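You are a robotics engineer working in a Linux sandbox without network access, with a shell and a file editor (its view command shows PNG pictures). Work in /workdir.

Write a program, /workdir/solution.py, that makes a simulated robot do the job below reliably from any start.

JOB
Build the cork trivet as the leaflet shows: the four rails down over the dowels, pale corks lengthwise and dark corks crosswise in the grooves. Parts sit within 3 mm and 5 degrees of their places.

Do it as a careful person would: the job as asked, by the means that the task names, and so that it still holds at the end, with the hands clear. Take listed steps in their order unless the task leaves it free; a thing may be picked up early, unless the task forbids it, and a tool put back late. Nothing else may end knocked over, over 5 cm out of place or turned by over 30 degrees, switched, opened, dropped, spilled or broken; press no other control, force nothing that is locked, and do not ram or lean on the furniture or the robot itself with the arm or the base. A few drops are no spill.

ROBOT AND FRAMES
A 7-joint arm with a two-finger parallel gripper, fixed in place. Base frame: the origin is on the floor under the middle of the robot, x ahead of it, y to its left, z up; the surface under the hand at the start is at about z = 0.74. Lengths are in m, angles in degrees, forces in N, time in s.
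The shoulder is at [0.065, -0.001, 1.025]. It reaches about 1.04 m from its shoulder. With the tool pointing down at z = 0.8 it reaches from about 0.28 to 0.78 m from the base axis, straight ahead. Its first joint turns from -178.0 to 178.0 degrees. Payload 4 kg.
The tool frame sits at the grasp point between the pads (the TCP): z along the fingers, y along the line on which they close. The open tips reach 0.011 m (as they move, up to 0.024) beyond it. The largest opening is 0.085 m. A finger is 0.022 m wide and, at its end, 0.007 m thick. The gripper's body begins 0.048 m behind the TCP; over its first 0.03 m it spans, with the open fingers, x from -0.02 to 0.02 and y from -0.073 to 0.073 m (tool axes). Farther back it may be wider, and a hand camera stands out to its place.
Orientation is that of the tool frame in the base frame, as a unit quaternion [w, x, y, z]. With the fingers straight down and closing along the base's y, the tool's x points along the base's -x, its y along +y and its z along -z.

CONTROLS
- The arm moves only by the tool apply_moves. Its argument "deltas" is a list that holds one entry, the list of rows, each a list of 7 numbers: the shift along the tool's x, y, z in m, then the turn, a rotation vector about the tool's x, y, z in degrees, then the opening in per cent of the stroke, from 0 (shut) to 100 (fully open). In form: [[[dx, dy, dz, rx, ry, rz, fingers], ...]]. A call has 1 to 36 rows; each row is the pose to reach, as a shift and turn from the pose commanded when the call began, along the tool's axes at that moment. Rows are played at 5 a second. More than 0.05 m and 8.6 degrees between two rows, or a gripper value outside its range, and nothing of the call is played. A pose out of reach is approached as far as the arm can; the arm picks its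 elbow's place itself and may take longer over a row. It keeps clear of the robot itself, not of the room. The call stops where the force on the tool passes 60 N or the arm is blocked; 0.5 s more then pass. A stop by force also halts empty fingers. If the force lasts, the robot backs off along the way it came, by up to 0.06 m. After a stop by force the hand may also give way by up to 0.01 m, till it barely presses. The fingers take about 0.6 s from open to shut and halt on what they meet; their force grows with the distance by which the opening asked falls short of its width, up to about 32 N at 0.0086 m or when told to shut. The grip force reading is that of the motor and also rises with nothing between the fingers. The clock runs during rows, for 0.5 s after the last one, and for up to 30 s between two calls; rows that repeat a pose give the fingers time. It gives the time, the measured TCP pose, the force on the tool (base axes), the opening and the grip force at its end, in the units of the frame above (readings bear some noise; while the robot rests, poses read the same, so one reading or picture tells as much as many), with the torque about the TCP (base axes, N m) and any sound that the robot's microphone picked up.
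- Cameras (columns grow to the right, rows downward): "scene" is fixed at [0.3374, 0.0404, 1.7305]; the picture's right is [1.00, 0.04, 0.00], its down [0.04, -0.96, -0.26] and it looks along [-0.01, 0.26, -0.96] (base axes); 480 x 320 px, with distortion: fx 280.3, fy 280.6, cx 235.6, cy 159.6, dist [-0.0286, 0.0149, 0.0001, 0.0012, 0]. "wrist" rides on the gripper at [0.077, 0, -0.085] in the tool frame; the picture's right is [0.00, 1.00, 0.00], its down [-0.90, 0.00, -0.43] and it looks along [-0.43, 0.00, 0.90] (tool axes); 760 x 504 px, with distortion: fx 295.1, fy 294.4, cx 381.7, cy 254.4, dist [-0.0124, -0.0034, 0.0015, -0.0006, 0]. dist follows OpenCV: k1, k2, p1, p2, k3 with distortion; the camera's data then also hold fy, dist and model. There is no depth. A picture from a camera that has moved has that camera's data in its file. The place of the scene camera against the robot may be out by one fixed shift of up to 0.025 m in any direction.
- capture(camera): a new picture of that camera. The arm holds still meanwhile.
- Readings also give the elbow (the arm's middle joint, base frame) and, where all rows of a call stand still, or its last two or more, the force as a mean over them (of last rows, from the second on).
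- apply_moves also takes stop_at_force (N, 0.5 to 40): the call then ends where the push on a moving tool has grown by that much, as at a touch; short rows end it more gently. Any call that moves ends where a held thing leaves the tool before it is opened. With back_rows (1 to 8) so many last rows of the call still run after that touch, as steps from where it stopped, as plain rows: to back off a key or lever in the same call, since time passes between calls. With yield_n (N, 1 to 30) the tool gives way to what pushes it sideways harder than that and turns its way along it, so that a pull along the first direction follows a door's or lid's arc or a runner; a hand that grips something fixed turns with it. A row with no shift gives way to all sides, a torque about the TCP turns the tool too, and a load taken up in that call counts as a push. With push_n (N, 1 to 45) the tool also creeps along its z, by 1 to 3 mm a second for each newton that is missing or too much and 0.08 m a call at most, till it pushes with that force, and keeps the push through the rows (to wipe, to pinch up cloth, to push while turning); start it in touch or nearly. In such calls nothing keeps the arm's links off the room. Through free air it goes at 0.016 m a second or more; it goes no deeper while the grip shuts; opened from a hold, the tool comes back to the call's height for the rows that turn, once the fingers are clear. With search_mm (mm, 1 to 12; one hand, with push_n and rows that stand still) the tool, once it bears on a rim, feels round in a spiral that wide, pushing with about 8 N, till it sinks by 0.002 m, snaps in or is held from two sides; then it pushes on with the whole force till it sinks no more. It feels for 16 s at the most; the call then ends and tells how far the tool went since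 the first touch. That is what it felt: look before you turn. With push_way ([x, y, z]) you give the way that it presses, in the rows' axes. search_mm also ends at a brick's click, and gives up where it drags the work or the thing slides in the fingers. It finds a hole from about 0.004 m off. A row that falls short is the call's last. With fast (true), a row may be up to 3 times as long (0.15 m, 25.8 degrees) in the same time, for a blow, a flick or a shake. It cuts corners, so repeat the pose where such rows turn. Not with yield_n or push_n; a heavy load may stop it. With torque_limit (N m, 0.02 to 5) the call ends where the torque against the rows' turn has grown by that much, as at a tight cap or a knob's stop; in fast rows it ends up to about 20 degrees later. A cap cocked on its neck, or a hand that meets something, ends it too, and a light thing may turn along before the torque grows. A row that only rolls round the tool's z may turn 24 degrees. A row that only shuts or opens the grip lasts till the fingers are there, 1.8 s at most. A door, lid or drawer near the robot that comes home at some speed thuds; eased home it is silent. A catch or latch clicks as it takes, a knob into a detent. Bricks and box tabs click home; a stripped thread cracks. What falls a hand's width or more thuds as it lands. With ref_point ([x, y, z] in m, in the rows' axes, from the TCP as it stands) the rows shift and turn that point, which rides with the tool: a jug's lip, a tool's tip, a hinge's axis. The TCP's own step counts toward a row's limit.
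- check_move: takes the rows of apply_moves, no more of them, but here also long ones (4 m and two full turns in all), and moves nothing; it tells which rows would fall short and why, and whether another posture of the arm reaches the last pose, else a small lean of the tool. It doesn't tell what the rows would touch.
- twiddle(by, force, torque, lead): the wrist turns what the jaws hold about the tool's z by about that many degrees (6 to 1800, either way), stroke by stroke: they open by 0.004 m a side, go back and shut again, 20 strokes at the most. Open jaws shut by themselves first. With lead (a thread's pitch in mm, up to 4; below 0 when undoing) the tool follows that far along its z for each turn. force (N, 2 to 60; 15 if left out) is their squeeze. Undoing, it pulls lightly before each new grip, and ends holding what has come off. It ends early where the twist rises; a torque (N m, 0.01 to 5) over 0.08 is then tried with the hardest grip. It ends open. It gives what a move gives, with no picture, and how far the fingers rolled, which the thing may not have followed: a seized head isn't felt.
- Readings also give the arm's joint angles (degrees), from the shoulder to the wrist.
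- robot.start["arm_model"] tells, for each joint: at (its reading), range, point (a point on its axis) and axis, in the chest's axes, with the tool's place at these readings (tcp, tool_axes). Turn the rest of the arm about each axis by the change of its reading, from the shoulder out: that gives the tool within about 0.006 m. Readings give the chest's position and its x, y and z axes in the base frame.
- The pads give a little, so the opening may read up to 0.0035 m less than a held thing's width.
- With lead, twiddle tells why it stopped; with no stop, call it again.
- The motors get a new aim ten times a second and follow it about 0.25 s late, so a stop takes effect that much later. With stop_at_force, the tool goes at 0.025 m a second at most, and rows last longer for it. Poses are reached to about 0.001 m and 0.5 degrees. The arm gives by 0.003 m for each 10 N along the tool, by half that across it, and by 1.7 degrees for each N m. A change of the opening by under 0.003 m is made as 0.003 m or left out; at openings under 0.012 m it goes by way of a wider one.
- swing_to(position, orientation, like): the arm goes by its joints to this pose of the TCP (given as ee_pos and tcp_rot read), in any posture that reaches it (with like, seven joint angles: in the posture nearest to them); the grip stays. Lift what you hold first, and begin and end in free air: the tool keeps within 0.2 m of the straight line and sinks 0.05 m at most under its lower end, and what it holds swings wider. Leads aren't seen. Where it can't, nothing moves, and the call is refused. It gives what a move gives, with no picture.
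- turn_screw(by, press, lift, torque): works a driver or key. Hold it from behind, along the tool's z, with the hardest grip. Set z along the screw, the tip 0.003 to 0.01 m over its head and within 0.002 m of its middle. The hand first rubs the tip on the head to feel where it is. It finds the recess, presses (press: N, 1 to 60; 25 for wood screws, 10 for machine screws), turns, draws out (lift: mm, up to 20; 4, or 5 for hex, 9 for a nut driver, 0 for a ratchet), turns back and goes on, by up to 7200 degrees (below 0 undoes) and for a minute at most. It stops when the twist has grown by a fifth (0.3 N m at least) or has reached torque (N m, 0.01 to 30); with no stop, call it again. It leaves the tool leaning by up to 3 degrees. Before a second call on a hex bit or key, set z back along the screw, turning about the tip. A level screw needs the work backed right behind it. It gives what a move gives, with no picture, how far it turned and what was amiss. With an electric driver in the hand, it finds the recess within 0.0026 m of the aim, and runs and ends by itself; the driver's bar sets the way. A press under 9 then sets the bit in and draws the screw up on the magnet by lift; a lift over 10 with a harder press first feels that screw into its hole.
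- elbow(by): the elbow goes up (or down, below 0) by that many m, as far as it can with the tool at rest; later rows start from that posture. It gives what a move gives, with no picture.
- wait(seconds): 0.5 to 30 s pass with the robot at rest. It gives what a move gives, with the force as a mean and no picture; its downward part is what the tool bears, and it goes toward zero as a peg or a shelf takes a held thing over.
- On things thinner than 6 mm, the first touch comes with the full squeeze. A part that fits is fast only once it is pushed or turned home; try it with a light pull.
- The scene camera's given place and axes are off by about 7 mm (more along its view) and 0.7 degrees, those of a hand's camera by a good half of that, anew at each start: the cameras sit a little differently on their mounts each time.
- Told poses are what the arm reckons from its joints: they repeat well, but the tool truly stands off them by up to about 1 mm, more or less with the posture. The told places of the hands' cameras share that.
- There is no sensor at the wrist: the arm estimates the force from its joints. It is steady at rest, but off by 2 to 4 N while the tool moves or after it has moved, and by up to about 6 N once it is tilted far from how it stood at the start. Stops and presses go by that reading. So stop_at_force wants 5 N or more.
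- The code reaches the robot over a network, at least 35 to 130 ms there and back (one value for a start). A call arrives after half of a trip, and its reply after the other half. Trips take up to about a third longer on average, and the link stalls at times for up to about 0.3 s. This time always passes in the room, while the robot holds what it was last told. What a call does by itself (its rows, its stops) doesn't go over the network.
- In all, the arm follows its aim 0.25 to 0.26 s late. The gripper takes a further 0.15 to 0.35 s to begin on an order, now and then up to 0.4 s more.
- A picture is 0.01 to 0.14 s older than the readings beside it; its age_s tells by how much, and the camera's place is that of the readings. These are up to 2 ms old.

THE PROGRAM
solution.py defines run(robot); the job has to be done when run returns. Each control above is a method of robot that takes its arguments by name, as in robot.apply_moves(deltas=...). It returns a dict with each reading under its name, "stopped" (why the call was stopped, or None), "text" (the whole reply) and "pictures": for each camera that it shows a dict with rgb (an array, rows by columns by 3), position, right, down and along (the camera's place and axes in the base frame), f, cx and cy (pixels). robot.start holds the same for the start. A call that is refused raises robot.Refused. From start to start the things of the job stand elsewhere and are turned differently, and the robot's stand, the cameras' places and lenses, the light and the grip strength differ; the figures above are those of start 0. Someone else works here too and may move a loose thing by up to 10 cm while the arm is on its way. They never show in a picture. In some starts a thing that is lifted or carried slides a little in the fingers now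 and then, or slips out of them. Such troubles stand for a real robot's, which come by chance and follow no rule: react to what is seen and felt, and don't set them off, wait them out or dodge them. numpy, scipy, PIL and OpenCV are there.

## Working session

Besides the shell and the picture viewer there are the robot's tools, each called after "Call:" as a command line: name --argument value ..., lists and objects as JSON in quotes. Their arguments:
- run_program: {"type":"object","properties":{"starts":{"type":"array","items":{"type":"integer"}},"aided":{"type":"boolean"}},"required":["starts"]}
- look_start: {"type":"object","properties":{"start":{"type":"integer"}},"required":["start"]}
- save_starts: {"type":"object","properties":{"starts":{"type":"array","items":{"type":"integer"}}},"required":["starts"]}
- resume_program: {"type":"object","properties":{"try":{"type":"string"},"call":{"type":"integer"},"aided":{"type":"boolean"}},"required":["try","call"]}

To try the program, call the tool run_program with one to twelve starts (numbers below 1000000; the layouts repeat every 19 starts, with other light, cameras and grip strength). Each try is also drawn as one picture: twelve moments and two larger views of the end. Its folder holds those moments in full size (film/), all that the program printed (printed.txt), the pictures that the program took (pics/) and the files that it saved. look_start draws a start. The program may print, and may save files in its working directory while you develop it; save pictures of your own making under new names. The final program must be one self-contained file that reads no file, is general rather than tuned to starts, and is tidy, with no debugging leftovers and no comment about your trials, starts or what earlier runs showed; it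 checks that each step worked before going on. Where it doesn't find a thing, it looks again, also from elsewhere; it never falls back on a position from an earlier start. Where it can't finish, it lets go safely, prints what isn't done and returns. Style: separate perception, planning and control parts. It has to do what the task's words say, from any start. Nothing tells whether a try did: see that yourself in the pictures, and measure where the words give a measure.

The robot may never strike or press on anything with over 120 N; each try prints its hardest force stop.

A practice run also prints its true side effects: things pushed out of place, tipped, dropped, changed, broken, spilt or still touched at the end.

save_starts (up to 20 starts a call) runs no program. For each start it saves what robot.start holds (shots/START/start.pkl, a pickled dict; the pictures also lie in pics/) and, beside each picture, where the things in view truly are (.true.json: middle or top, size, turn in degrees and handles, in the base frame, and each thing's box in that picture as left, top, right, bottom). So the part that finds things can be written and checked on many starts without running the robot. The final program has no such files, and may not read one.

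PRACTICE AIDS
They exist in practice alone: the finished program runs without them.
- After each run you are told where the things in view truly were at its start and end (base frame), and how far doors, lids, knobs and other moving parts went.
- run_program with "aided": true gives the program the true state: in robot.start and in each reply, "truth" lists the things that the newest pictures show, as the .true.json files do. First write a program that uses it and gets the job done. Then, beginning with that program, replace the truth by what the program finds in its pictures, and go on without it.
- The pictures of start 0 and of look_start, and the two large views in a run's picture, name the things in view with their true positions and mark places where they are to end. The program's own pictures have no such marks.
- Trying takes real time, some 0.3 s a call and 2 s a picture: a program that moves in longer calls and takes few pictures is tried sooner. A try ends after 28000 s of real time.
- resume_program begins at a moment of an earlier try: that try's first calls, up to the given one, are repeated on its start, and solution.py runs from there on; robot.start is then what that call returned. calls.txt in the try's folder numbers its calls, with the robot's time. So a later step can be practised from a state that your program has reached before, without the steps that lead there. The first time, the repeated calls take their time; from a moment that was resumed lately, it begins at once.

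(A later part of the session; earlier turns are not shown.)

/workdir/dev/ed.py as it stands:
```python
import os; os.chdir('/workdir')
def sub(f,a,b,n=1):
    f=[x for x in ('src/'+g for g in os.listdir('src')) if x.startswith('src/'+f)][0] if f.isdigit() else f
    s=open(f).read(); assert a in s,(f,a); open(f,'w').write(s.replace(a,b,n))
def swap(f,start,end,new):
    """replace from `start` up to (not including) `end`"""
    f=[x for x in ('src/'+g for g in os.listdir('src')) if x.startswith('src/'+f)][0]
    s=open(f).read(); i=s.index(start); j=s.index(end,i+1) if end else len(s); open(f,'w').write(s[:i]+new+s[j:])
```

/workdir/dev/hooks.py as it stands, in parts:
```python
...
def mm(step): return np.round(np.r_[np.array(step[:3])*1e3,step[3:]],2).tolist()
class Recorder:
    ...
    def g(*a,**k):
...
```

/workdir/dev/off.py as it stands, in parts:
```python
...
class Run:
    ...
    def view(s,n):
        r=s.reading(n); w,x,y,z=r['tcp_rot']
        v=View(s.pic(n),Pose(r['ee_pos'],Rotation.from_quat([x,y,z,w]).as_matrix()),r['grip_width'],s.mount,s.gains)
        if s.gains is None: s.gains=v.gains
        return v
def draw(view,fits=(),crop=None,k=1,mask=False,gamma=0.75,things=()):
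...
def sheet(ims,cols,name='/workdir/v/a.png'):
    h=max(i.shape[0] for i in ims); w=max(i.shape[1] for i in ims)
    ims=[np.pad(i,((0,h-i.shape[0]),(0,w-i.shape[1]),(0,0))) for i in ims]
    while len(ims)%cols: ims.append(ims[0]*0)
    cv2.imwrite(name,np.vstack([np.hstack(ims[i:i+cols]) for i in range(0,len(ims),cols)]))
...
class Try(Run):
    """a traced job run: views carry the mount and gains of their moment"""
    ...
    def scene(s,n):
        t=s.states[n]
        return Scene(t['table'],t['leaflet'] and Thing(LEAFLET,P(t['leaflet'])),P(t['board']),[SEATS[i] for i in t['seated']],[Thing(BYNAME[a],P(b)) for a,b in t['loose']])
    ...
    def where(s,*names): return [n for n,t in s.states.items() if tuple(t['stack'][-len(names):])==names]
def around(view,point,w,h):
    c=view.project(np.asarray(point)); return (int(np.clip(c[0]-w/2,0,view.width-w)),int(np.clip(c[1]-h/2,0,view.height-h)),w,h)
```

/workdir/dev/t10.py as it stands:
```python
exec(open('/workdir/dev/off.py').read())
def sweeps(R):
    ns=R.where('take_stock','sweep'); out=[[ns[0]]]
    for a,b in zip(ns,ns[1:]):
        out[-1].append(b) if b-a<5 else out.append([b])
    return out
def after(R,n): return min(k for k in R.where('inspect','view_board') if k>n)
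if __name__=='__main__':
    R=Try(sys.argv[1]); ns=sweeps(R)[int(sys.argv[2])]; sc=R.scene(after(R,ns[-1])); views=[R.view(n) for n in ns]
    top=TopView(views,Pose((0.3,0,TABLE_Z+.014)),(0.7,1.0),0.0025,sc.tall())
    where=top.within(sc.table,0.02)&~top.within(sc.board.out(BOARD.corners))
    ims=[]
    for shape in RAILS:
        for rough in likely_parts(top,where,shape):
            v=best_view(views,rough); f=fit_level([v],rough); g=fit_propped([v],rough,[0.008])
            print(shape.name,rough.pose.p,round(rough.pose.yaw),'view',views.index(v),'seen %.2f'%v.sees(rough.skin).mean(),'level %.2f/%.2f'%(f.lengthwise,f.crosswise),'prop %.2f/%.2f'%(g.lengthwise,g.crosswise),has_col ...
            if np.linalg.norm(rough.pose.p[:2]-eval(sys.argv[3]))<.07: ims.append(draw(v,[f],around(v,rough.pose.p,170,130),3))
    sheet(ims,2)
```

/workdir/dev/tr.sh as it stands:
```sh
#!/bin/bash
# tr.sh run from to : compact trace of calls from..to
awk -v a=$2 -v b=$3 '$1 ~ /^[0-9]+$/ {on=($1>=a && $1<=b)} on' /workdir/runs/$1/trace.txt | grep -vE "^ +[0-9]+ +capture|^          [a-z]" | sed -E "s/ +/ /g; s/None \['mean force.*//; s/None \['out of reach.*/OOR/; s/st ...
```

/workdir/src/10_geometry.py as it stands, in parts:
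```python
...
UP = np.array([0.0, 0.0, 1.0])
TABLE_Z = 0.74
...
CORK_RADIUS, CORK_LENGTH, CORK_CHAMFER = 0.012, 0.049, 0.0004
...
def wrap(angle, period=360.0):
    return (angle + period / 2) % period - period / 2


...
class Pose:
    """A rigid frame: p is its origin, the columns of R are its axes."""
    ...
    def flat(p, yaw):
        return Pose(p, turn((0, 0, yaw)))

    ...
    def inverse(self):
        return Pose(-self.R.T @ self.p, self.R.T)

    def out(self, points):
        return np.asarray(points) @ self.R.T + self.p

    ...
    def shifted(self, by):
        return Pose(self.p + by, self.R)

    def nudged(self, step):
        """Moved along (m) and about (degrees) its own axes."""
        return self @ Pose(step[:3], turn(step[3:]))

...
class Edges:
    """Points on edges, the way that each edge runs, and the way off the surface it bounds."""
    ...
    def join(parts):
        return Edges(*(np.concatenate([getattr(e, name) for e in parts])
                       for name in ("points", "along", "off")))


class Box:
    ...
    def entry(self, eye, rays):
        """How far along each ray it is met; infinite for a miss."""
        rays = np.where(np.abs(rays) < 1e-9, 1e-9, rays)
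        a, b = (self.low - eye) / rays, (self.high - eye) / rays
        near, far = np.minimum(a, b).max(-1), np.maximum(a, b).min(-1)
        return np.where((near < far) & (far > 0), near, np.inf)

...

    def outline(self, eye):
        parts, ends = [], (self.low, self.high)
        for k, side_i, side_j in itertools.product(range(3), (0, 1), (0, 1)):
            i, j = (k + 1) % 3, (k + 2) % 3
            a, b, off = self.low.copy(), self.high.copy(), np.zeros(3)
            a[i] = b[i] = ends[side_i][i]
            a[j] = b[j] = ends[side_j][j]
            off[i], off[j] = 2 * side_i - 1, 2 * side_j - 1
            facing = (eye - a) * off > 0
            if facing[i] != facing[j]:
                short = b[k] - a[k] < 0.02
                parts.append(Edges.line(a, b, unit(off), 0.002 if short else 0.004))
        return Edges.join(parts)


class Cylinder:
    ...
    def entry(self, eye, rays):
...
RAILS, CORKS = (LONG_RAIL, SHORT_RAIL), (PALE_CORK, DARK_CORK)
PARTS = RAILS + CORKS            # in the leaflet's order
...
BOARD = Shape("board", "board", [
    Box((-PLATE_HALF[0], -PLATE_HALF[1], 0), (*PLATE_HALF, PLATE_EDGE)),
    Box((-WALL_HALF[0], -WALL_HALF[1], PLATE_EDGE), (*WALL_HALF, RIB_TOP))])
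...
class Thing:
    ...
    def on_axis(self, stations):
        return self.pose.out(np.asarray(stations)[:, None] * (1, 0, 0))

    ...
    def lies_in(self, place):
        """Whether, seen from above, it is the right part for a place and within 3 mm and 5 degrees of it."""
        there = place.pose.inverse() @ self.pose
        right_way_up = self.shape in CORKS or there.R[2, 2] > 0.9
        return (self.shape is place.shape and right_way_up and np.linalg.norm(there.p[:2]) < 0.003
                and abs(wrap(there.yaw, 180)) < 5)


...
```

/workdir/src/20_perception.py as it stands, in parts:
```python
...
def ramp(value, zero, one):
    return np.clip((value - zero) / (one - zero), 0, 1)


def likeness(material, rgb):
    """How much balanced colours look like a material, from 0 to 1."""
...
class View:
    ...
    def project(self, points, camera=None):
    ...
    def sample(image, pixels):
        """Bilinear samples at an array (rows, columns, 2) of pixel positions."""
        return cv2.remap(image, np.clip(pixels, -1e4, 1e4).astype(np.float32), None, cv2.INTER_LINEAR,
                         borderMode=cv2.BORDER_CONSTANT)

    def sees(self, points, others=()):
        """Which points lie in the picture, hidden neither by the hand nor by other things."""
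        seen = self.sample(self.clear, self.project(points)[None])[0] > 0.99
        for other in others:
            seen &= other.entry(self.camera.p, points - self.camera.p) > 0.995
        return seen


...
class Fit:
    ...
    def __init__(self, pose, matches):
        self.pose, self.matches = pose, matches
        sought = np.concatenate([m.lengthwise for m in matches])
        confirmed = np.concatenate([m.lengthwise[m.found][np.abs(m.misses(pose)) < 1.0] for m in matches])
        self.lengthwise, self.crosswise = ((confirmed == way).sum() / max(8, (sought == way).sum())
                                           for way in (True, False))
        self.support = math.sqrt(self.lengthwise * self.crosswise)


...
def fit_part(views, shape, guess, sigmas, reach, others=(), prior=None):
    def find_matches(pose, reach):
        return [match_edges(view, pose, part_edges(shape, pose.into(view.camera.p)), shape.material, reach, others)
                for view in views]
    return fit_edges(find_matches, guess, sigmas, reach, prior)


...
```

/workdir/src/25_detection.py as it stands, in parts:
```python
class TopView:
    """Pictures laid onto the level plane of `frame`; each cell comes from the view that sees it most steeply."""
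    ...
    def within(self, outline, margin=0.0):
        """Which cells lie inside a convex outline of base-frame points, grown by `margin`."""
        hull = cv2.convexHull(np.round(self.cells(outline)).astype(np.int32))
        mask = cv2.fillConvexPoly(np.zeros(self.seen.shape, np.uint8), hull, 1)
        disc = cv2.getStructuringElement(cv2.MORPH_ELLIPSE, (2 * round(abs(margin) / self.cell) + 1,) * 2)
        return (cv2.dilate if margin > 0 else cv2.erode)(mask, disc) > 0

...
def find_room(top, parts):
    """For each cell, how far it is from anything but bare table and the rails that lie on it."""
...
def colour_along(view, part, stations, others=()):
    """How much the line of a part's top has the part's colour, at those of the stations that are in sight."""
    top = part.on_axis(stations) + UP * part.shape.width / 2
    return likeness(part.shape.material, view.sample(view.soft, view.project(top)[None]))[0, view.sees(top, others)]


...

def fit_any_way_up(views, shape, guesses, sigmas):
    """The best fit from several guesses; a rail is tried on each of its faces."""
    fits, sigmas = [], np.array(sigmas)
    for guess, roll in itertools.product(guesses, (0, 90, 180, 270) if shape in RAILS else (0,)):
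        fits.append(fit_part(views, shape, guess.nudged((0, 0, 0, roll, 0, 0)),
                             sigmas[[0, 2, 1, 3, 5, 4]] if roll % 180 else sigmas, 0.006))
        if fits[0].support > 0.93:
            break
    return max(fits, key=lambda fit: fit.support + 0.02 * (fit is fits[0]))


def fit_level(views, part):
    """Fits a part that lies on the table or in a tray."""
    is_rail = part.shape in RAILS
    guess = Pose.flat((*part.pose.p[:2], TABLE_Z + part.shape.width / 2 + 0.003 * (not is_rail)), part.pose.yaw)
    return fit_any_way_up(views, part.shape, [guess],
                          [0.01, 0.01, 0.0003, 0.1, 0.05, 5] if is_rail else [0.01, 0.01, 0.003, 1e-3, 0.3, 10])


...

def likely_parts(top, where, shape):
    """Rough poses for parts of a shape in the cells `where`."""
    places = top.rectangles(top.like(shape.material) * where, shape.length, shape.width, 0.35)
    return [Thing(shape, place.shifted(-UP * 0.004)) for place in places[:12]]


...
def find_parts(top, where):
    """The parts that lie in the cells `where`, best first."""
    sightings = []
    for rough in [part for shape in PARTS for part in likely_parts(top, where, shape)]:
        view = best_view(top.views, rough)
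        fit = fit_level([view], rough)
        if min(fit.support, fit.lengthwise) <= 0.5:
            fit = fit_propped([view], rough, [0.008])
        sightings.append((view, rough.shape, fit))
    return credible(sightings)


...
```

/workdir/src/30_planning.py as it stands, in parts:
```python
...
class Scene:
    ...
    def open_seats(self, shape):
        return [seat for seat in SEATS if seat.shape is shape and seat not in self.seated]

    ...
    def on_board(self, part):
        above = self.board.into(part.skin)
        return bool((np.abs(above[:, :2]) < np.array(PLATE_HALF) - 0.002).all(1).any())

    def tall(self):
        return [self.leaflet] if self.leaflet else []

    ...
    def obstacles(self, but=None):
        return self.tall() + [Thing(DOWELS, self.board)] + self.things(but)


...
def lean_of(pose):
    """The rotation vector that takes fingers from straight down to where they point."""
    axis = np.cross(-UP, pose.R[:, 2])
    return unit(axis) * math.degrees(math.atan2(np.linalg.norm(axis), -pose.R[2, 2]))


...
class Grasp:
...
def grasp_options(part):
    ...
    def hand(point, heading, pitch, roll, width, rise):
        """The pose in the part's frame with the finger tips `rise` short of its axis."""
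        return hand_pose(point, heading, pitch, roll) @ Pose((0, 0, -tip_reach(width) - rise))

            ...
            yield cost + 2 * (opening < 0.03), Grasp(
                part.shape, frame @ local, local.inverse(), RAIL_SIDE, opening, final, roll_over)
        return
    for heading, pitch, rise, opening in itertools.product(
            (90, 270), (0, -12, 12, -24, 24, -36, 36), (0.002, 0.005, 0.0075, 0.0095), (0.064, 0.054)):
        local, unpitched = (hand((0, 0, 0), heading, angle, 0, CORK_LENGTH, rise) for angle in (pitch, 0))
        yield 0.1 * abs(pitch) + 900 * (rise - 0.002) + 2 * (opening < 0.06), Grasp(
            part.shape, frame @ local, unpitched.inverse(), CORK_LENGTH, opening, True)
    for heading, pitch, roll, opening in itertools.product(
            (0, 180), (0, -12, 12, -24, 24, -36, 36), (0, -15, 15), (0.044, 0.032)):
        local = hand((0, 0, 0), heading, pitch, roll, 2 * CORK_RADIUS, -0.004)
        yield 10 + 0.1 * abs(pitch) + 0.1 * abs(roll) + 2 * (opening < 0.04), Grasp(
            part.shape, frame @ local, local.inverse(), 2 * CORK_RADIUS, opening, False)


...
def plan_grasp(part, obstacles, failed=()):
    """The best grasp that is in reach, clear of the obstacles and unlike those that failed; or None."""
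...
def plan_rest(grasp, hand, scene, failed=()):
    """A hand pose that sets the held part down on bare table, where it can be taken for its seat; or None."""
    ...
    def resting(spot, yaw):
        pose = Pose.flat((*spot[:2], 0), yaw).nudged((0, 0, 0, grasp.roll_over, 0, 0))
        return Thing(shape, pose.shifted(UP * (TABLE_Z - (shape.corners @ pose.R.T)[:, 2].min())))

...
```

Call:
run_program --starts '[3,6]' --aided true

```text
start 3: the program ran to its end; ended at 1634 s after 865 calls; force stops 0; side effects: none; picture: runs/019_start3/film.png
truly, at the start (base frame, m): trivet board middle [0.431, -0.015, 0.752], turned -97.0 degrees; pale trivet cork middle [0.368, 0.338, 0.756], turned -6.0 degrees; pale trivet cork middle [0.425, 0.335, 0.756], turned -3.0 degrees; pale trivet cork middle [0.482, 0.332, 0.756], turned 0.0 degrees; pale trivet cork middle [0.364, 0.253, 0.756], turned -6.0 degrees; pale trivet cork middle [0.421, 0.25, 0.756], turned -3.0 degrees; pale trivet cork middle [0.478, 0.247, 0.756], turned 0.0 degrees; dark trivet cork middle [0.373, -0.269, 0.756], turned 60.0 degrees; dark trivet cork middle [0.347, -0.319, 0.756], turned 63.0 degrees; dark trivet cork middle [0.321, -0.37, 0.756], turned 66.0 degrees; dark trivet cork middle [0.449, -0.308, 0.756], turned 60.0 degrees; dark trivet cork middle [0.423, -0.358, 0.756], turned 63.0 degrees; dark trivet cork middle [0.397, -0.409, 0.756], turned 66.0 degrees; long frame rail middle [0.243, -0.006, 0.748], turned -80.0 degrees; long frame rail middle [0.305, 0.013, 0.748], turned -84.0 degrees; short frame rail middle [0.441, 0.135, 0.748], turned 6.0 degrees
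truly, at the end (base frame, m): trivet board middle [0.431, -0.014, 0.752], turned -97.0 degrees; pale trivet cork middle [0.423, 0.043, 0.76], turned -7.0 degrees; pale trivet cork middle [0.445, -0.017, 0.76], turned -6.0 degrees; pale trivet cork middle [0.396, 0.045, 0.76], turned -7.0 degrees; pale trivet cork middle [0.472, -0.019, 0.76], turned -7.0 degrees; pale trivet cork middle [0.411, -0.068, 0.76], turned -7.0 degrees; pale trivet cork middle [0.383, -0.065, 0.76], turned -7.0 degrees; dark trivet cork middle [0.466, 0.052, 0.76], turned -97.0 degrees; dark trivet cork middle [0.463, 0.024, 0.76], turned -97.0 degrees; dark trivet cork middle [0.405, 0.002, 0.76], turned -97.0 degrees; dark trivet cork middle [0.45, -0.086, 0.76], turned 83.0 degrees; dark trivet cork middle [0.54, 0.015, 0.764], turned 134.0 degrees; dark trivet cork middle [0.401, -0.025, 0.76], turned 83.0 degrees; long frame rail middle [0.496, -0.022, 0.756], turned 83.0 degrees; long frame rail middle [0.365, -0.007, 0.756], turned -97.0 degrees; short frame rail middle [0.42, -0.107, 0.756], turned -6.0 degrees
Trouble: PROVOKED at 0 call 49: long rail over board [-43.  90.].
Trouble: the long rail slipped out of the fingers.
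Trouble: PROVOKED at 2 call 171: short rail at pick.
Trouble: PROVOKED at 3 call 229: short rail at pick.
Trouble: PROVOKED at 10 call 401: dark cork at pick.
Trouble: PROVOKED at 11 call 443: dark cork over board [-79. -49.].
Trouble: PROVOKED at 13 call 505: dark cork over board [-32.  81.].
Trouble: no dark cork is in sight.
Trouble: no dark cork is in sight.
Trouble: no dark cork is in sight.
Trouble: no dark cork is in sight.
Trouble: no dark cork is in sight.
Trouble: no dark cork is in sight.
Trouble: no dark cork is in sight.
Trouble: no dark cork is in sight.
Trouble: the dark cork is not where it was seen.
Trouble: no dark cork is in sight.
Trouble: no dark cork is in sight.
Trouble: the dark cork is not where it was seen.
Trouble: no dark cork is in sight.
Trouble: no dark cork is in sight.
Trouble: the dark cork is not where it was seen.
Not done: 1 x dark cork.

start 6: the program ran to its end; ended at 1426 s after 792 calls; force stops 0; side effects: none; picture: runs/019_start6/film.png
truly, at the start (base frame, m): trivet board middle [0.486, 0.044, 0.752], turned -98.0 degrees; pale trivet cork middle [0.475, 0.44, 0.756], turned -10.0 degrees; pale trivet cork middle [0.532, 0.433, 0.756], turned -7.0 degrees; pale trivet cork middle [0.589, 0.426, 0.756], turned -4.0 degrees; pale trivet cork middle [0.465, 0.356, 0.756], turned -10.0 degrees; pale trivet cork middle [0.522, 0.349, 0.756], turned -7.0 degrees; pale trivet cork middle [0.578, 0.342, 0.756], turned -4.0 degrees; dark trivet cork middle [0.437, -0.223, 0.756], turned 92.0 degrees; dark trivet cork middle [0.442, -0.28, 0.756], turned 95.0 degrees; dark trivet cork middle [0.446, -0.337, 0.756], turned 98.0 degrees; dark trivet cork middle [0.522, -0.216, 0.756], turned 92.0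 degrees; dark trivet cork middle [0.526, -0.273, 0.756], turned 95.0 degrees; dark trivet cork middle [0.531, -0.33, 0.756], turned 98.0 degrees; long frame rail middle [0.301, -0.009, 0.748], turned 89.0 degrees; long frame rail middle [0.34, 0.072, 0.748], turned -92.0 degrees; short frame rail middle [0.457, 0.219, 0.748], turned -21.0 degrees
truly, at the end (base frame, m): trivet board middle [0.485, 0.044, 0.752], turned -98.0 degrees; pale trivet cork middle [0.479, 0.099, 0.76], turned -8.0 degrees; pale trivet cork middle [0.526, 0.037, 0.76], turned -8.0 degrees; pale trivet cork middle [0.451, 0.103, 0.76], turned -8.0 degrees; pale trivet cork middle [0.463, -0.01, 0.76], turned -8.0 degrees; pale trivet cork middle [0.436, -0.006, 0.76], turned -9.0 degrees; pale trivet cork middle [0.498, 0.04, 0.76], turned -8.0 degrees; dark trivet cork middle [0.38, 0.103, 0.764], turned -7.0 degrees; dark trivet cork middle [0.46, 0.061, 0.76], turned -98.0 degrees; dark trivet cork middle [0.506, -0.001, 0.76], turned -98.0 degrees; dark trivet cork middle [0.524, 0.108, 0.76], turned -98.0 degrees; dark trivet cork middle [0.519, 0.081, 0.76], turned -99.0 degrees; dark trivet cork middle [0.456, 0.034, 0.76], turned -98.0 degrees; long frame rail middle [0.42, 0.054, 0.756], turned -98.0 degrees; long frame rail middle [0.55, 0.034, 0.756], turned 82.0 degrees; short frame rail middle [0.471, -0.049, 0.756], turned -8.0 degrees
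Trouble: PROVOKED at 0 call 45: long rail over board [80. 89.].
Trouble: no long rail is in sight.
Trouble: PROVOKED at 10 call 325: dark cork over board [-31. -75.].
Trouble: the dark cork is not where it was seen.
Trouble: PROVOKED at 13 call 425: dark cork at pick.
Trouble: no dark cork is in sight.
Trouble: the dark cork is not where it was seen.
Trouble: the dark cork is not where it was seen.
Trouble: no dark cork is in sight.
Trouble: no dark cork is in sight.
Trouble: the dark cork is not where it was seen.
Trouble: no dark cork is in sight.
Trouble: the dark cork is not where it was seen.
Trouble: the dark cork is not where it was seen.
Trouble: no dark cork is in sight.
Trouble: no dark cork is in sight.
Trouble: the dark cork is not where it was seen.
Trouble: no dark cork is in sight.
Trouble: no dark cork is in sight.
Trouble: the dark cork is not where it was seen.
Not done: 1 x dark cork.
```

```bash
cd /workdir && python3 - <<'EOF'
exec(open('/workdir/dev/off.py').read())
ims=[]
for d in('019_start3','019_start6'):
    R=Try(d); n=R.where('inspect','view_board')[-1]; m=R.where('inspect','side_view')[-1]; sc=R.scene(n)
    for k in(n,m):
        v=R.view(k); ims.append(draw(v,[],around(v,sc.board.p,420,330),1.4))
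sheet(ims,2)
EOF
```

```text
(no output)
```

View /workdir/v/a.png

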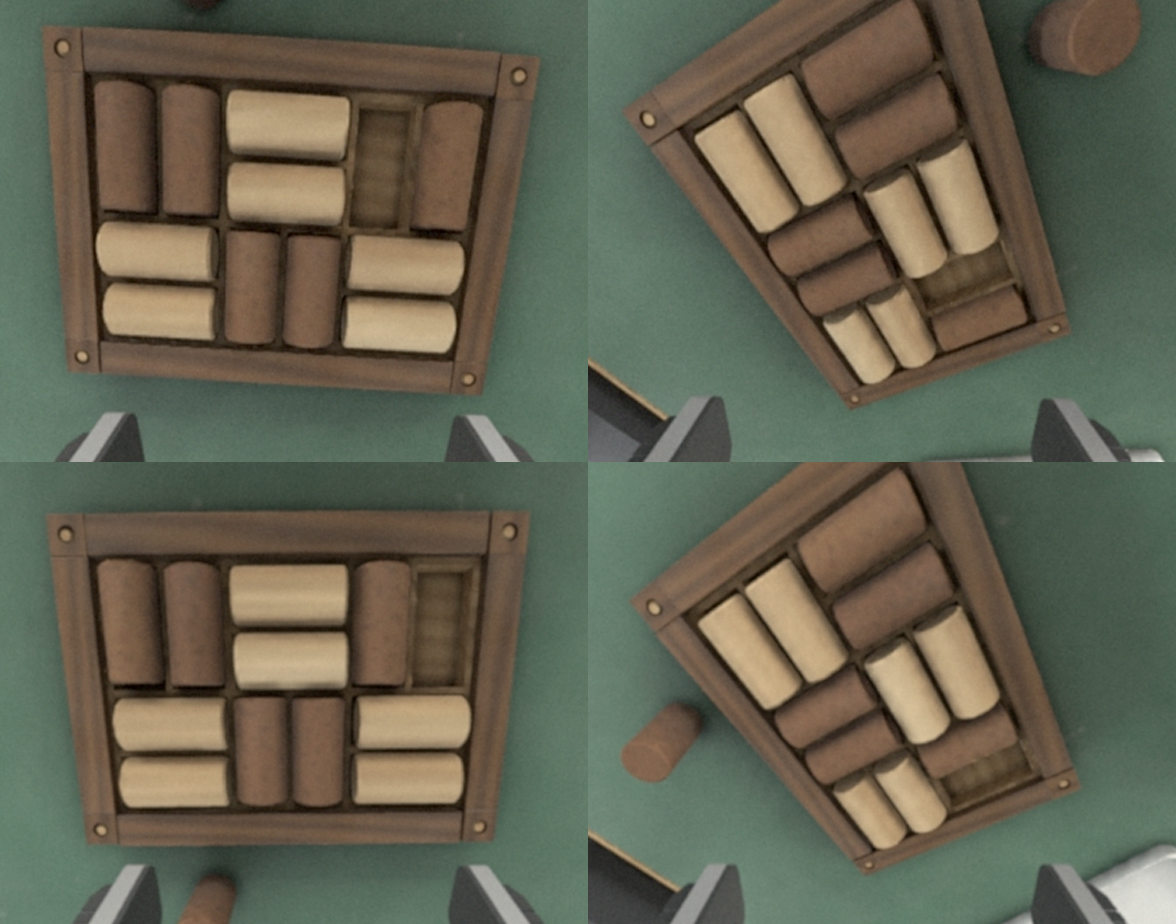

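```bash
cd /workdir && cat > /tmp/e5.py <<'EOF'
exec(open('/workdir/dev/ed.py').read())
sub('10','''        """Whether, seen from above, it is the right part for a place and within 3 mm and 5 degrees of it."""''',
'''        """Whether it is the right part for a place, within 5 degrees of it and, seen from above, within 3 mm."""''')
sub('10',"and abs(wrap(there.yaw, 180)) < 5)","and abs(there.R[0, 0]) > math.cos(math.radians(5)))")
sub('10','''    def outline(self, eye):
        edges = Edges.join([solid.outline(eye) for solid in self.solids])''','''    def depth(self, R):
        """How far it reaches below its middle when it is turned by R."""
        return -(self.corners @ R[2]).min()

    def outline(self, eye):
        edges = Edges.join([solid.outline(eye) for solid in self.solids])''')
sub('30',"pose.shifted(UP * (TABLE_Z - (shape.corners @ pose.R.T)[:, 2].min()))","pose.shifted(UP * (TABLE_Z + shape.depth(pose.R)))")
sub('20','''        self.support = math.sqrt(self.lengthwise * self.crosswise)
''','''        if len(sought) >= 20 and not sought.any():      # seen end on
            self.lengthwise = self.crosswise
        self.support = math.sqrt(self.lengthwise * self.crosswise)
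''')
sub('25','''    top = part.on_axis(stations) + UP * part.shape.width / 2
''','''    axis = part.pose.R[:, 0]
    top = part.on_axis(stations) + (UP - axis * axis[2]) * part.shape.width / 2
''')
swap('25','def fit_level(','def likely_parts(','''def leaning(view, part, pitch, height):
    """The pose, at the part's place in the picture, in which it slopes by `pitch` from a height over the table."""
    R = Pose.flat(part.pose.p, part.pose.yaw).nudged((0, 0, 0, 0, pitch, 0)).R
    sight = part.pose.p - view.camera.p
    return Pose(view.camera.p + sight * (TABLE_Z + height + part.shape.depth(R) - view.camera.p[2]) / sight[2], R)


def fit_level(views, part):
    """Fits a part that rests on the table or in a tray, where a cork may also stand on its end."""
    if part.shape in RAILS:
        return fit_any_way_up(views, part.shape, [leaning(views[0], part, 0, 0.0)], [0.01, 0.01, 0.0003, 0.1, 0.05, 5])
    lying, standing = (leaning(views[0], part, pitch, 0.003) for pitch in (0, 90))
    return max(fit_any_way_up(views, part.shape, [lying], [0.01, 0.01, 0.003, 1e-3, 0.3, 10]),
               fit_any_way_up(views, part.shape, [standing], [0.003, 0.01, 0.01, 1e-3, 0.3, 0.3]),
               key=lambda fit: fit.support)


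def fit_propped(views, part, heights=(0.002, 0.011, 0.02, 0.029)):
    """Fits a part that may lie on other things, at any slope, from about one of the heights over the table."""
    is_rail = part.shape in RAILS
    guesses = [leaning(views[0], part, pitch, height)
               for height in heights for pitch in ((0, -6, 6) if is_rail else (0, -20, 20, -50, 50, 90))]
    return fit_any_way_up(views, part.shape, guesses,
                          [0.01, 0.01, 0.01, 10, 5, 5] if is_rail else [0.01, 0.01, 0.01, 1e-3, 15, 10])


''')
sub('25',"shape.length, shape.width, 0.35)","shape.length, shape.width, 0.3)")
sub('25',"fit_propped([view], rough, [0.008])","fit_propped([view], rough, [0.004])")
sub('30','''    for heading, pitch, roll, opening in itertools.product(
            (0, 180), (0, -12, 12, -24, 24, -36, 36), (0, -15, 15), (0.044, 0.032)):
        local = hand((0, 0, 0), heading, pitch, roll, 2 * CORK_RADIUS, -0.004)
        yield 10 + 0.1 * abs(pitch) + 0.1 * abs(roll) + 2 * (opening < 0.04), Grasp(
            part.shape, frame @ local, local.inverse(), 2 * CORK_RADIUS, opening, False)
''','''    spins = range(-180, 180, 30) if abs(frame.R[2, 0]) > 0.9 else (0, -15, 15)
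    for heading, pitch, spin, opening in itertools.product((0, 180), range(-52, 53, 13), spins, (0.044, 0.032)):
        local = hand((0, 0, 0), heading, pitch, 0, 2 * CORK_RADIUS, -0.004)
        pose = frame.nudged((0, 0, 0, spin, 0, 0)) @ local
        yield 10 + 0.1 * np.linalg.norm(lean_of(pose)) + 0.05 * abs(pitch) + 2 * (opening < 0.04), Grasp(
            part.shape, pose, local.inverse(), 2 * CORK_RADIUS, opening, False)
''')
EOF
python3 /tmp/e5.py && cat > dev/t12.py <<'EOF'
exec(open('/workdir/dev/t10.py').read().split("if __name__")[0])
import time
def th(t): return '%s %s slope %.0f yaw %.0f'%(t.shape.name,t.pose.p.round(4).tolist(),math.degrees(math.asin(abs(t.pose.R[2,0]))),t.pose.yaw)
d=sys.argv[1]; R=Try(d)
for k,ns in list(enumerate(sweeps(R)))[int(sys.argv[2]):int(sys.argv[3])]:
    n=after(R,ns[-1]); sc=R.scene(n); views=[R.view(i) for i in ns]; t=time.time()
    top=TopView(views,Pose((0.3,0,TABLE_Z+.014)),(0.7,1.0),0.0025,sc.tall())
    where=top.within(sc.table,0.02)&~top.within(sc.board.out(BOARD.corners))
    ps=[p for p in find_parts(top,where) if not sc.on_board(p)]
    print(d,k,ns[0],[sum(p.shape is s for p in ps)-len(sc.open_seats(s)) for s in PARTS],'%.0fs'%(time.time()-t))
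    for p in ps:
        if abs(p.pose.R[2,0])>.1 or len(ps)<3:
            sc.loose=ps; t=time.time(); g=plan_grasp(p,sc.obstacles(but=p)); sc.grid=TopView(views,Pose((0.3,0,TABLE_Z)),(0.7,1.0),0.004,sc.tall()); sc.room=find_room(sc.grid,ps)
            sc.loose=[q for q in ps if q is not p]; h=g and not g.final and plan_rest(g,g.hand,sc)
            print('    ',th(p),'grasp',g and (lean_of(g.hand).round().tolist(),g.final),'rest',h and (h.p.round(3).tolist(),lean_of(h).round().tolist()),'%.1fs'%(time.time()-t))
EOF
(python3 dev/t12.py 019_start3 7 12 > /tmp/a.txt 2>&1 & python3 dev/t12.py 019_start6 3 9 > /tmp/b.txt 2>&1; wait); cat /tmp/a.txt /tmp/b.txt | cut -c1-220
```

```text
019_start3 7 508 [0, 0, 0, 0] 4s
     dark cork [0.5385, 0.0149, 0.7662] slope 90 yaw 156 grasp ([38.0, 4.0, -0.0], False) rest ([0.528, -0.169, 0.765], [31.0, -42.0, 0.0]) 3.3s
019_start3 8 562 [0, 0, 0, 0] 3s
     dark cork [0.5378, 0.0157, 0.766] slope 90 yaw -15 grasp ([37.0, 10.0, -0.0], False) rest ([0.529, -0.171, 0.765], [37.0, -37.0, 0.0]) 2.8s
019_start3 9 581 [0, 0, 0, 0] 3s
     dark cork [0.538, 0.016, 0.7659] slope 90 yaw -80 grasp ([37.0, 6.0, -0.0], False) rest ([0.535, -0.155, 0.765], [49.0, -18.0, 0.0]) 5.2s
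019_start3 10 602 [0, 0, 0, -1] 3s
019_start3 11 621 [0, 0, 0, 0] 3s
     dark cork [0.5377, 0.0157, 0.7658] slope 90 yaw -20 grasp ([37.0, 7.0, -0.0], False) rest ([0.535, -0.155, 0.765], [49.0, -17.0, 0.0]) 4.8s
019_start6 3 328 [0, 0, 0, 0] 8s
     dark cork [0.3821, 0.102, 0.766] slope 90 yaw -172 grasp ([-24.0, 30.0, 0.0], False) rest ([0.342, 0.225, 0.765], [51.0, 7.0, -0.0]) 6.0s
019_start6 4 350 [0, 0, 0, 0] 6s
     dark cork [0.3807, 0.1031, 0.7652] slope 90 yaw -157 grasp ([-15.0, 35.0, 0.0], False) rest ([0.388, 0.229, 0.765], [-31.0, -41.0, 0.0]) 6.7s
019_start6 5 427 [0, 0, 0, 0] 4s
     dark cork [0.3818, 0.1012, 0.7657] slope 90 yaw 139 grasp ([-12.0, 36.0, 0.0], False) rest ([0.365, 0.245, 0.765], [49.0, 17.0, -0.0]) 6.1s
019_start6 6 480 [0, 0, 0, 0] 3s
     dark cork [0.3818, 0.1016, 0.7655] slope 90 yaw -169 grasp ([-25.0, 29.0, 0.0], False) rest ([0.363, 0.265, 0.765], [51.0, 10.0, -0.0]) 6.2s
019_start6 7 503 [0, 0, 0, 0] 2s
     dark cork [0.3803, 0.1028, 0.7645] slope 90 yaw -150 grasp ([-19.0, 33.0, 0.0], False) rest ([0.407, 0.228, 0.765], [-26.0, -45.0, 0.0]) 4.9s
019_start6 8 525 [0, 0, 0, 0] 3s
     dark cork [0.3825, 0.1015, 0.7657] slope 90 yaw 145 grasp ([-31.0, 22.0, 0.0], False) rest ([0.366, 0.266, 0.765], [47.0, 22.0, -0.0]) 6.1s
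```

```bash
cd /workdir && dev/tr.sh 019_start6 44 140 | grep -E 'choose_part|fit_level|fit_propped|find_strays|plan_rest|!! (fetch|set_down|assemble|take_stock)|> set_down|> assemble' | cut -c1-150; echo; dev/tr.sh 019_start3 48 172 | grep -E 'choose_part|fit_level|fit_propped|find_strays|plan_rest|!! (fetch|set_down|assemble|take_stock)|> set_down|> assemble' | cut -c1-150; python3 - <<'EOF'
exec(open('/workdir/dev/off.py').read())
ims=[]
R=Try('019_start6'); n=[k for k in R.where('inspect','view_board') if k>45][0]; m=[k for k in R.where('inspect','side_view') if k>45][0]; sc=R.scene(n)
for k in(n,m):
    v=R.view(k); ims.append(draw(v,[],around(v,sc.board.p,480,400),1.2))
sheet(ims,2); print(n,m)
EOF
```

```text
 64 find_strays long rail 
 65 choose_part long rail [0.5762,-0.051,0.748] 88 up[0.0,-1.0,-0.0] 
 67 fit_level 0.97/0.50 long rail [0.5762,-0.0507,0.7481] 88 up[-0.0,-1.0,0.0] 
 69 fit_level 0.85/0.55 long rail [0.5763,-0.0512,0.7474] 88 up[-0.0,-1.0,0.0] 
 69 fit_propped 0.86/0.93 long rail [0.5761,-0.0511,0.7466] 88 up[-0.01,-1.0,0.01] 
 74 > set_down
 74 plan_rest ([0.341,-0.4087,0.7658],'lean',[1.0,52.0,-0.0],'tw -53') 
 78 choose_part long rail [0.3282,-0.4006,0.748] 88 up[0.0,0.0,1.0] 
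 80 fit_level 0.89/0.75 long rail [0.3296,-0.3994,0.7481] 87 up[0.0,-1.0,0.0] 
 85 > set_down
 85 plan_rest ([0.3408,-0.4092,0.7658],'lean',[2.0,52.0,-0.0],'tw -54') 
 89 choose_part long rail [0.3282,-0.4001,0.748] 87 up[0.0,0.0,1.0] 
 91 fit_level 0.98/0.58 long rail [0.3282,-0.3999,0.7481] 87 up[-0.0,1.0,0.0] 
 93 fit_level 0.98/0.70 long rail [0.3282,-0.4008,0.7474] 87 up[-0.0,1.0,-0.0] 
 93 fit_propped 0.98/0.88 long rail [0.328,-0.4003,0.7465] 87 up[-0.01,1.0,-0.02] 
 98 > set_down
 98 plan_rest ([0.3753,-0.4423,0.7658],'lean',[44.0,-28.0,0.0],'tw 41') 
 102 choose_part long rail [0.3757,-0.4267,0.748] 147 up[0.0,0.0,1.0] 
 104 fit_level 0.99/0.64 long rail [0.3746,-0.4272,0.748] 147 up[-0.0,-0.0,1.0] 
 106 fit_level 0.75/0.64 long rail [0.3745,-0.4273,0.7474] 147 up[-0.0,-0.0,1.0] 
 106 fit_propped 0.81/0.74 long rail [0.3743,-0.4269,0.7456] 147 up[0.0,-0.05,1.0] 
 111 > assemble
 129 choose_part None 
 129 !! fetch no long rail is in sight

 68 find_strays long rail | long rail [0.5215,0.0148,0.7613] -35 up[-0.14,-0.08,0.99] 
 69 choose_part long rail [0.5215,0.0148,0.7613] -35 up[-0.14,-0.08,0.99] 
 71 fit_level 0.64/0.45 long rail [0.5199,0.0171,0.748] -35 up[0.0,-0.0,-1.0] 
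 73 fit_level 0.39/0.43 long rail [0.5209,0.0164,0.7481] -35 up[0.0,0.0,1.0] 
 73 fit_propped 0.88/0.91 long rail [0.5218,0.0147,0.7616] -35 up[-0.14,-0.09,0.99] 
 78 > assemble
 79 !! assemble the long rail slipped out of the fingers
 97 find_strays long rail | long rail [0.5243,0.0157,0.7614] -33 up[-0.14,-0.07,0.99] 
 98 choose_part long rail [0.5243,0.0157,0.7614] -33 up[-0.14,-0.07,0.99] 
 100 fit_level 0.65/0.55 long rail [0.5229,0.0181,0.7481] -34 up[0.0,-0.0,-1.0] 
 102 fit_level 0.43/0.40 long rail [0.5238,0.0175,0.7481] -34 up[0.0,0.0,1.0] 
 102 fit_propped 0.86/0.83 long rail [0.5247,0.016,0.7609] -33 up[-0.14,-0.08,0.99] 
 107 > assemble
 119 choose_part long rail [0.2413,-0.0073,0.7479] 100 up[0.0,0.0,1.0] 
 121 fit_level 0.98/0.92 long rail [0.2419,-0.0065,0.7478] 100 up[-0.0,0.0,1.0] 
 126 > set_down
 126 plan_rest ([0.4101,-0.1763,0.772],'lean',[-15.0,5.0,0.0],'tw -6') 
 130 choose_part long rail [0.3999,-0.18,0.748] 160 up[0.0,0.0,1.0] 
 132 fit_level 0.99/0.64 long rail [0.399,-0.1814,0.748] 160 up[-0.0,0.0,1.0] 
 134 fit_level 0.84/0.89 long rail [0.3991,-0.1814,0.7474] 160 up[-0.0,-0.0,1.0] 
 134 fit_propped 0.82/0.95 long rail [0.3992,-0.1811,0.7468] 160 up[-0.0,-0.05,1.0] 
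 139 > assemble
 151 choose_part short rail [0.4397,0.1345,0.748] 6 up[0.0,0.0,1.0] 
 153 fit_level 0.96/0.84 short rail [0.4407,0.1346,0.7481] 6 up[0.0,0.0,-1.0] 
 158 > set_down
 158 plan_rest ([0.3028,0.4737,0.7658],'lean',[-42.0,-31.0,0.0],'tw -45') 
 162 choose_part short rail [0.5605,-0.1076,0.748] 92 up[-0.0,-0.0,1.0] 
 164 fit_level 0.96/0.75 short rail [0.5611,-0.1076,0.7479] 92 up[-0.0,0.0,1.0] 
62 64
```

View /workdir/v/a.png

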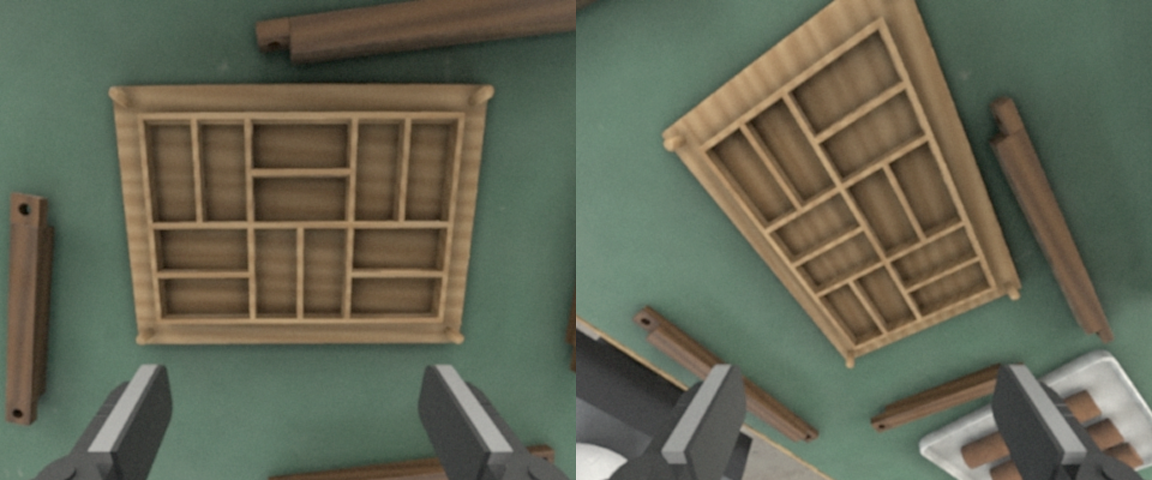

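```bash
cd /workdir && cat > dev/t13.py <<'EOF'
exec(open('/workdir/dev/off.py').read())
ims=[]
for d,n,name in (('019_start6',80,'long rail'),('019_start3',153,'short rail')):
    R=Try(d); v=R.view(n); sc=R.scene(n); part=min((p for p in sc.loose if p.shape.name==name),key=lambda p:np.linalg.norm(p.pose.p-v.tool.p))
    g=leaning(v,part,0,0); s=np.array([0.01, 0.01, 0.0003, 0.1, 0.05, 5]); fs=[]
    for roll in(0,90,180,270):
        f=fit_part([v],part.shape,g.nudged((0,0,0,roll,0,0)),s[[0,2,1,3,5,4]] if roll%180 else s,0.006); fs.append(f)
        print(d,roll,'%.2f/%.2f'%(f.lengthwise,f.crosswise),f.pose.p)
    for f in (fs[0],max(fs[1:],key=lambda f:f.support)):
        im=draw(v,[f],around(v,f.pose.p,120,400),3); ims.append(im)
sheet(ims,4)
EOF
python3 dev/t13.py
```

```text
019_start6 0 0.99/0.59 [ 0.33  -0.4    0.748]
019_start6 90 0.93/0.50 [ 0.33  -0.399  0.748]
019_start6 180 0.93/0.50 [ 0.33  -0.399  0.748]
019_start6 270 0.89/0.75 [ 0.33  -0.399  0.748]
019_start3 0 0.99/0.71 [0.44  0.135 0.748]
019_start3 90 0.88/0.25 [0.44  0.135 0.748]
019_start3 180 0.96/0.84 [0.441 0.135 0.748]
019_start3 270 0.91/0.21 [0.44  0.135 0.748]
```

View /workdir/v/a.png

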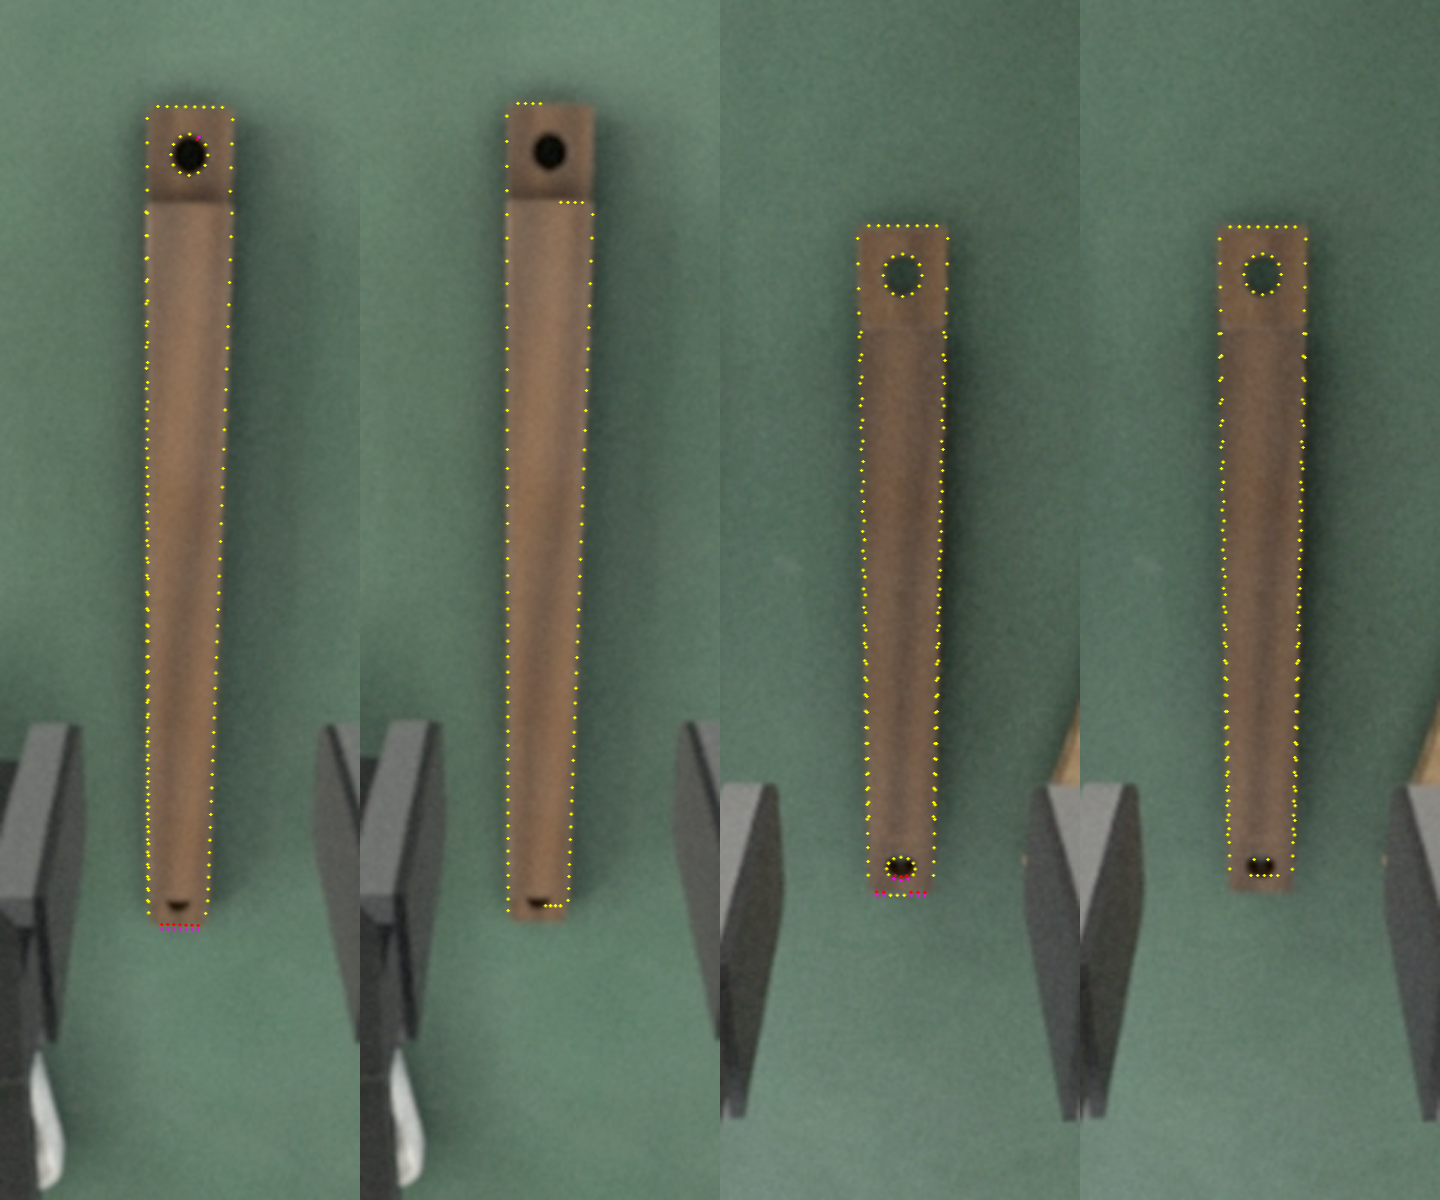

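```bash
cd /workdir && cat > /tmp/e6.py <<'EOF'
exec(open('/workdir/dev/ed.py').read())
swap('25','def fit_any_way_up(','def leaning(','''def end_mismatch(view, rail, ends):
    """The share of the picture round the points `ends` in which a rail's silhouette and its colour disagree."""
    across = np.mgrid[-0.016:0.0161:0.001, -0.016:0.0161:0.001].reshape(2, -1).T @ view.camera.R[:, :2].T
    points = (ends[:, None] + across).reshape(-1, 3)
    rgb = view.sample(view.rgb, view.project(points)[None])[0]
    coloured = np.maximum(likeness("rail", rgb), ramp(rgb.max(-1), 35, 20))
    covered = np.isfinite(rail.entry(view.camera.p, points - view.camera.p))
    return (np.abs(covered - coloured) * view.sees(points)).mean()


def fit_best(views, shape, guesses, sigmas):
    """The best fit from several guesses. A rail is tried on each face; the shape of its ends tells which is right."""
    if shape in CORKS:
        return max((fit_part(views, shape, guess, sigmas, 0.006) for guess in guesses), key=lambda fit: fit.support)
    fits = [fit_part(views, shape, guess.nudged((0, 0, 0, roll, 0, 0)),
                     np.array(sigmas)[[0, 2, 1, 3, 5, 4]] if roll % 180 else sigmas, 0.006)
            for guess in guesses for roll in (0, 90, 180, 270)]
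    ends = Thing(shape, max(fits, key=lambda fit: fit.support).pose).on_axis((-shape.hole_x, shape.hole_x))
    return max(fits, key=lambda fit: fit.support + fit.lengthwise - END_WEIGHT * np.mean(
        [end_mismatch(view, Thing(shape, fit.pose), ends) for view in views]))


END_WEIGHT = 20


''')
s=open('src/25_detection.py').read().replace('fit_any_way_up(','fit_best(').replace('[0.01, 0.01, 0.0003, 0.1, 0.05, 5]','[0.01, 0.01, 0.001, 0.1, 0.1, 5]'); open('src/25_detection.py','w').write(s)
EOF
python3 /tmp/e6.py; cat > dev/t13.py <<'EOF'
exec(open('/workdir/dev/off.py').read())
rows=[]
for d in sys.argv[1:]:
    R=Try(d)
    for n in R.where('sight_part'):
        v=R.view(n); sc=R.scene(n); part=min(sc.loose,key=lambda p:np.linalg.norm((p.pose.p-v.tool.p)[:2]))
        if part.shape not in RAILS: continue
        g=leaning(v,part,0,0); s=np.array([0.01, 0.01, 0.001, 0.1, 0.1, 5])
        fs=[fit_part([v],part.shape,g.nudged((0,0,0,roll,0,0)),s[[0,2,1,3,5,4]] if roll%180 else s,0.006) for roll in(0,90,180,270)]
        b=max(fs,key=lambda f:f.support)
        if b.lengthwise<.8: continue
        ends=Thing(part.shape,b.pose).on_axis((-part.shape.hole_x,part.shape.hole_x))
        m=np.array([end_mismatch(v,Thing(part.shape,f.pose),ends) for f in fs]); S=np.array([f.support for f in fs])
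        k=m.argmin(); o=np.sort(m)
        print(d[:3],n,part.shape.name[:5],'mis',k,'%.3f +%.3f'%(o[0],o[1]-o[0]),'sup',S.argmax(),'%.2f %+.2f'%(S[k],S[k]-np.delete(S,k).max()),'z%.1f'%((fs[k].pose.p[2]-.748)*1e3),'<<<' if k!=S.argmax() else '')
EOF
(python3 dev/t13.py 010_start0 012_start1 013_start2 019_start3 > /tmp/a.txt 2>&1 & python3 dev/t13.py 013_start3 018_start2 019_start6 011_start8 > /tmp/b.txt 2>&1; wait); cat /tmp/a.txt /tmp/b.txt | paste - - | column -t -s$'\t'
```

```text
bash: column: command not found
```

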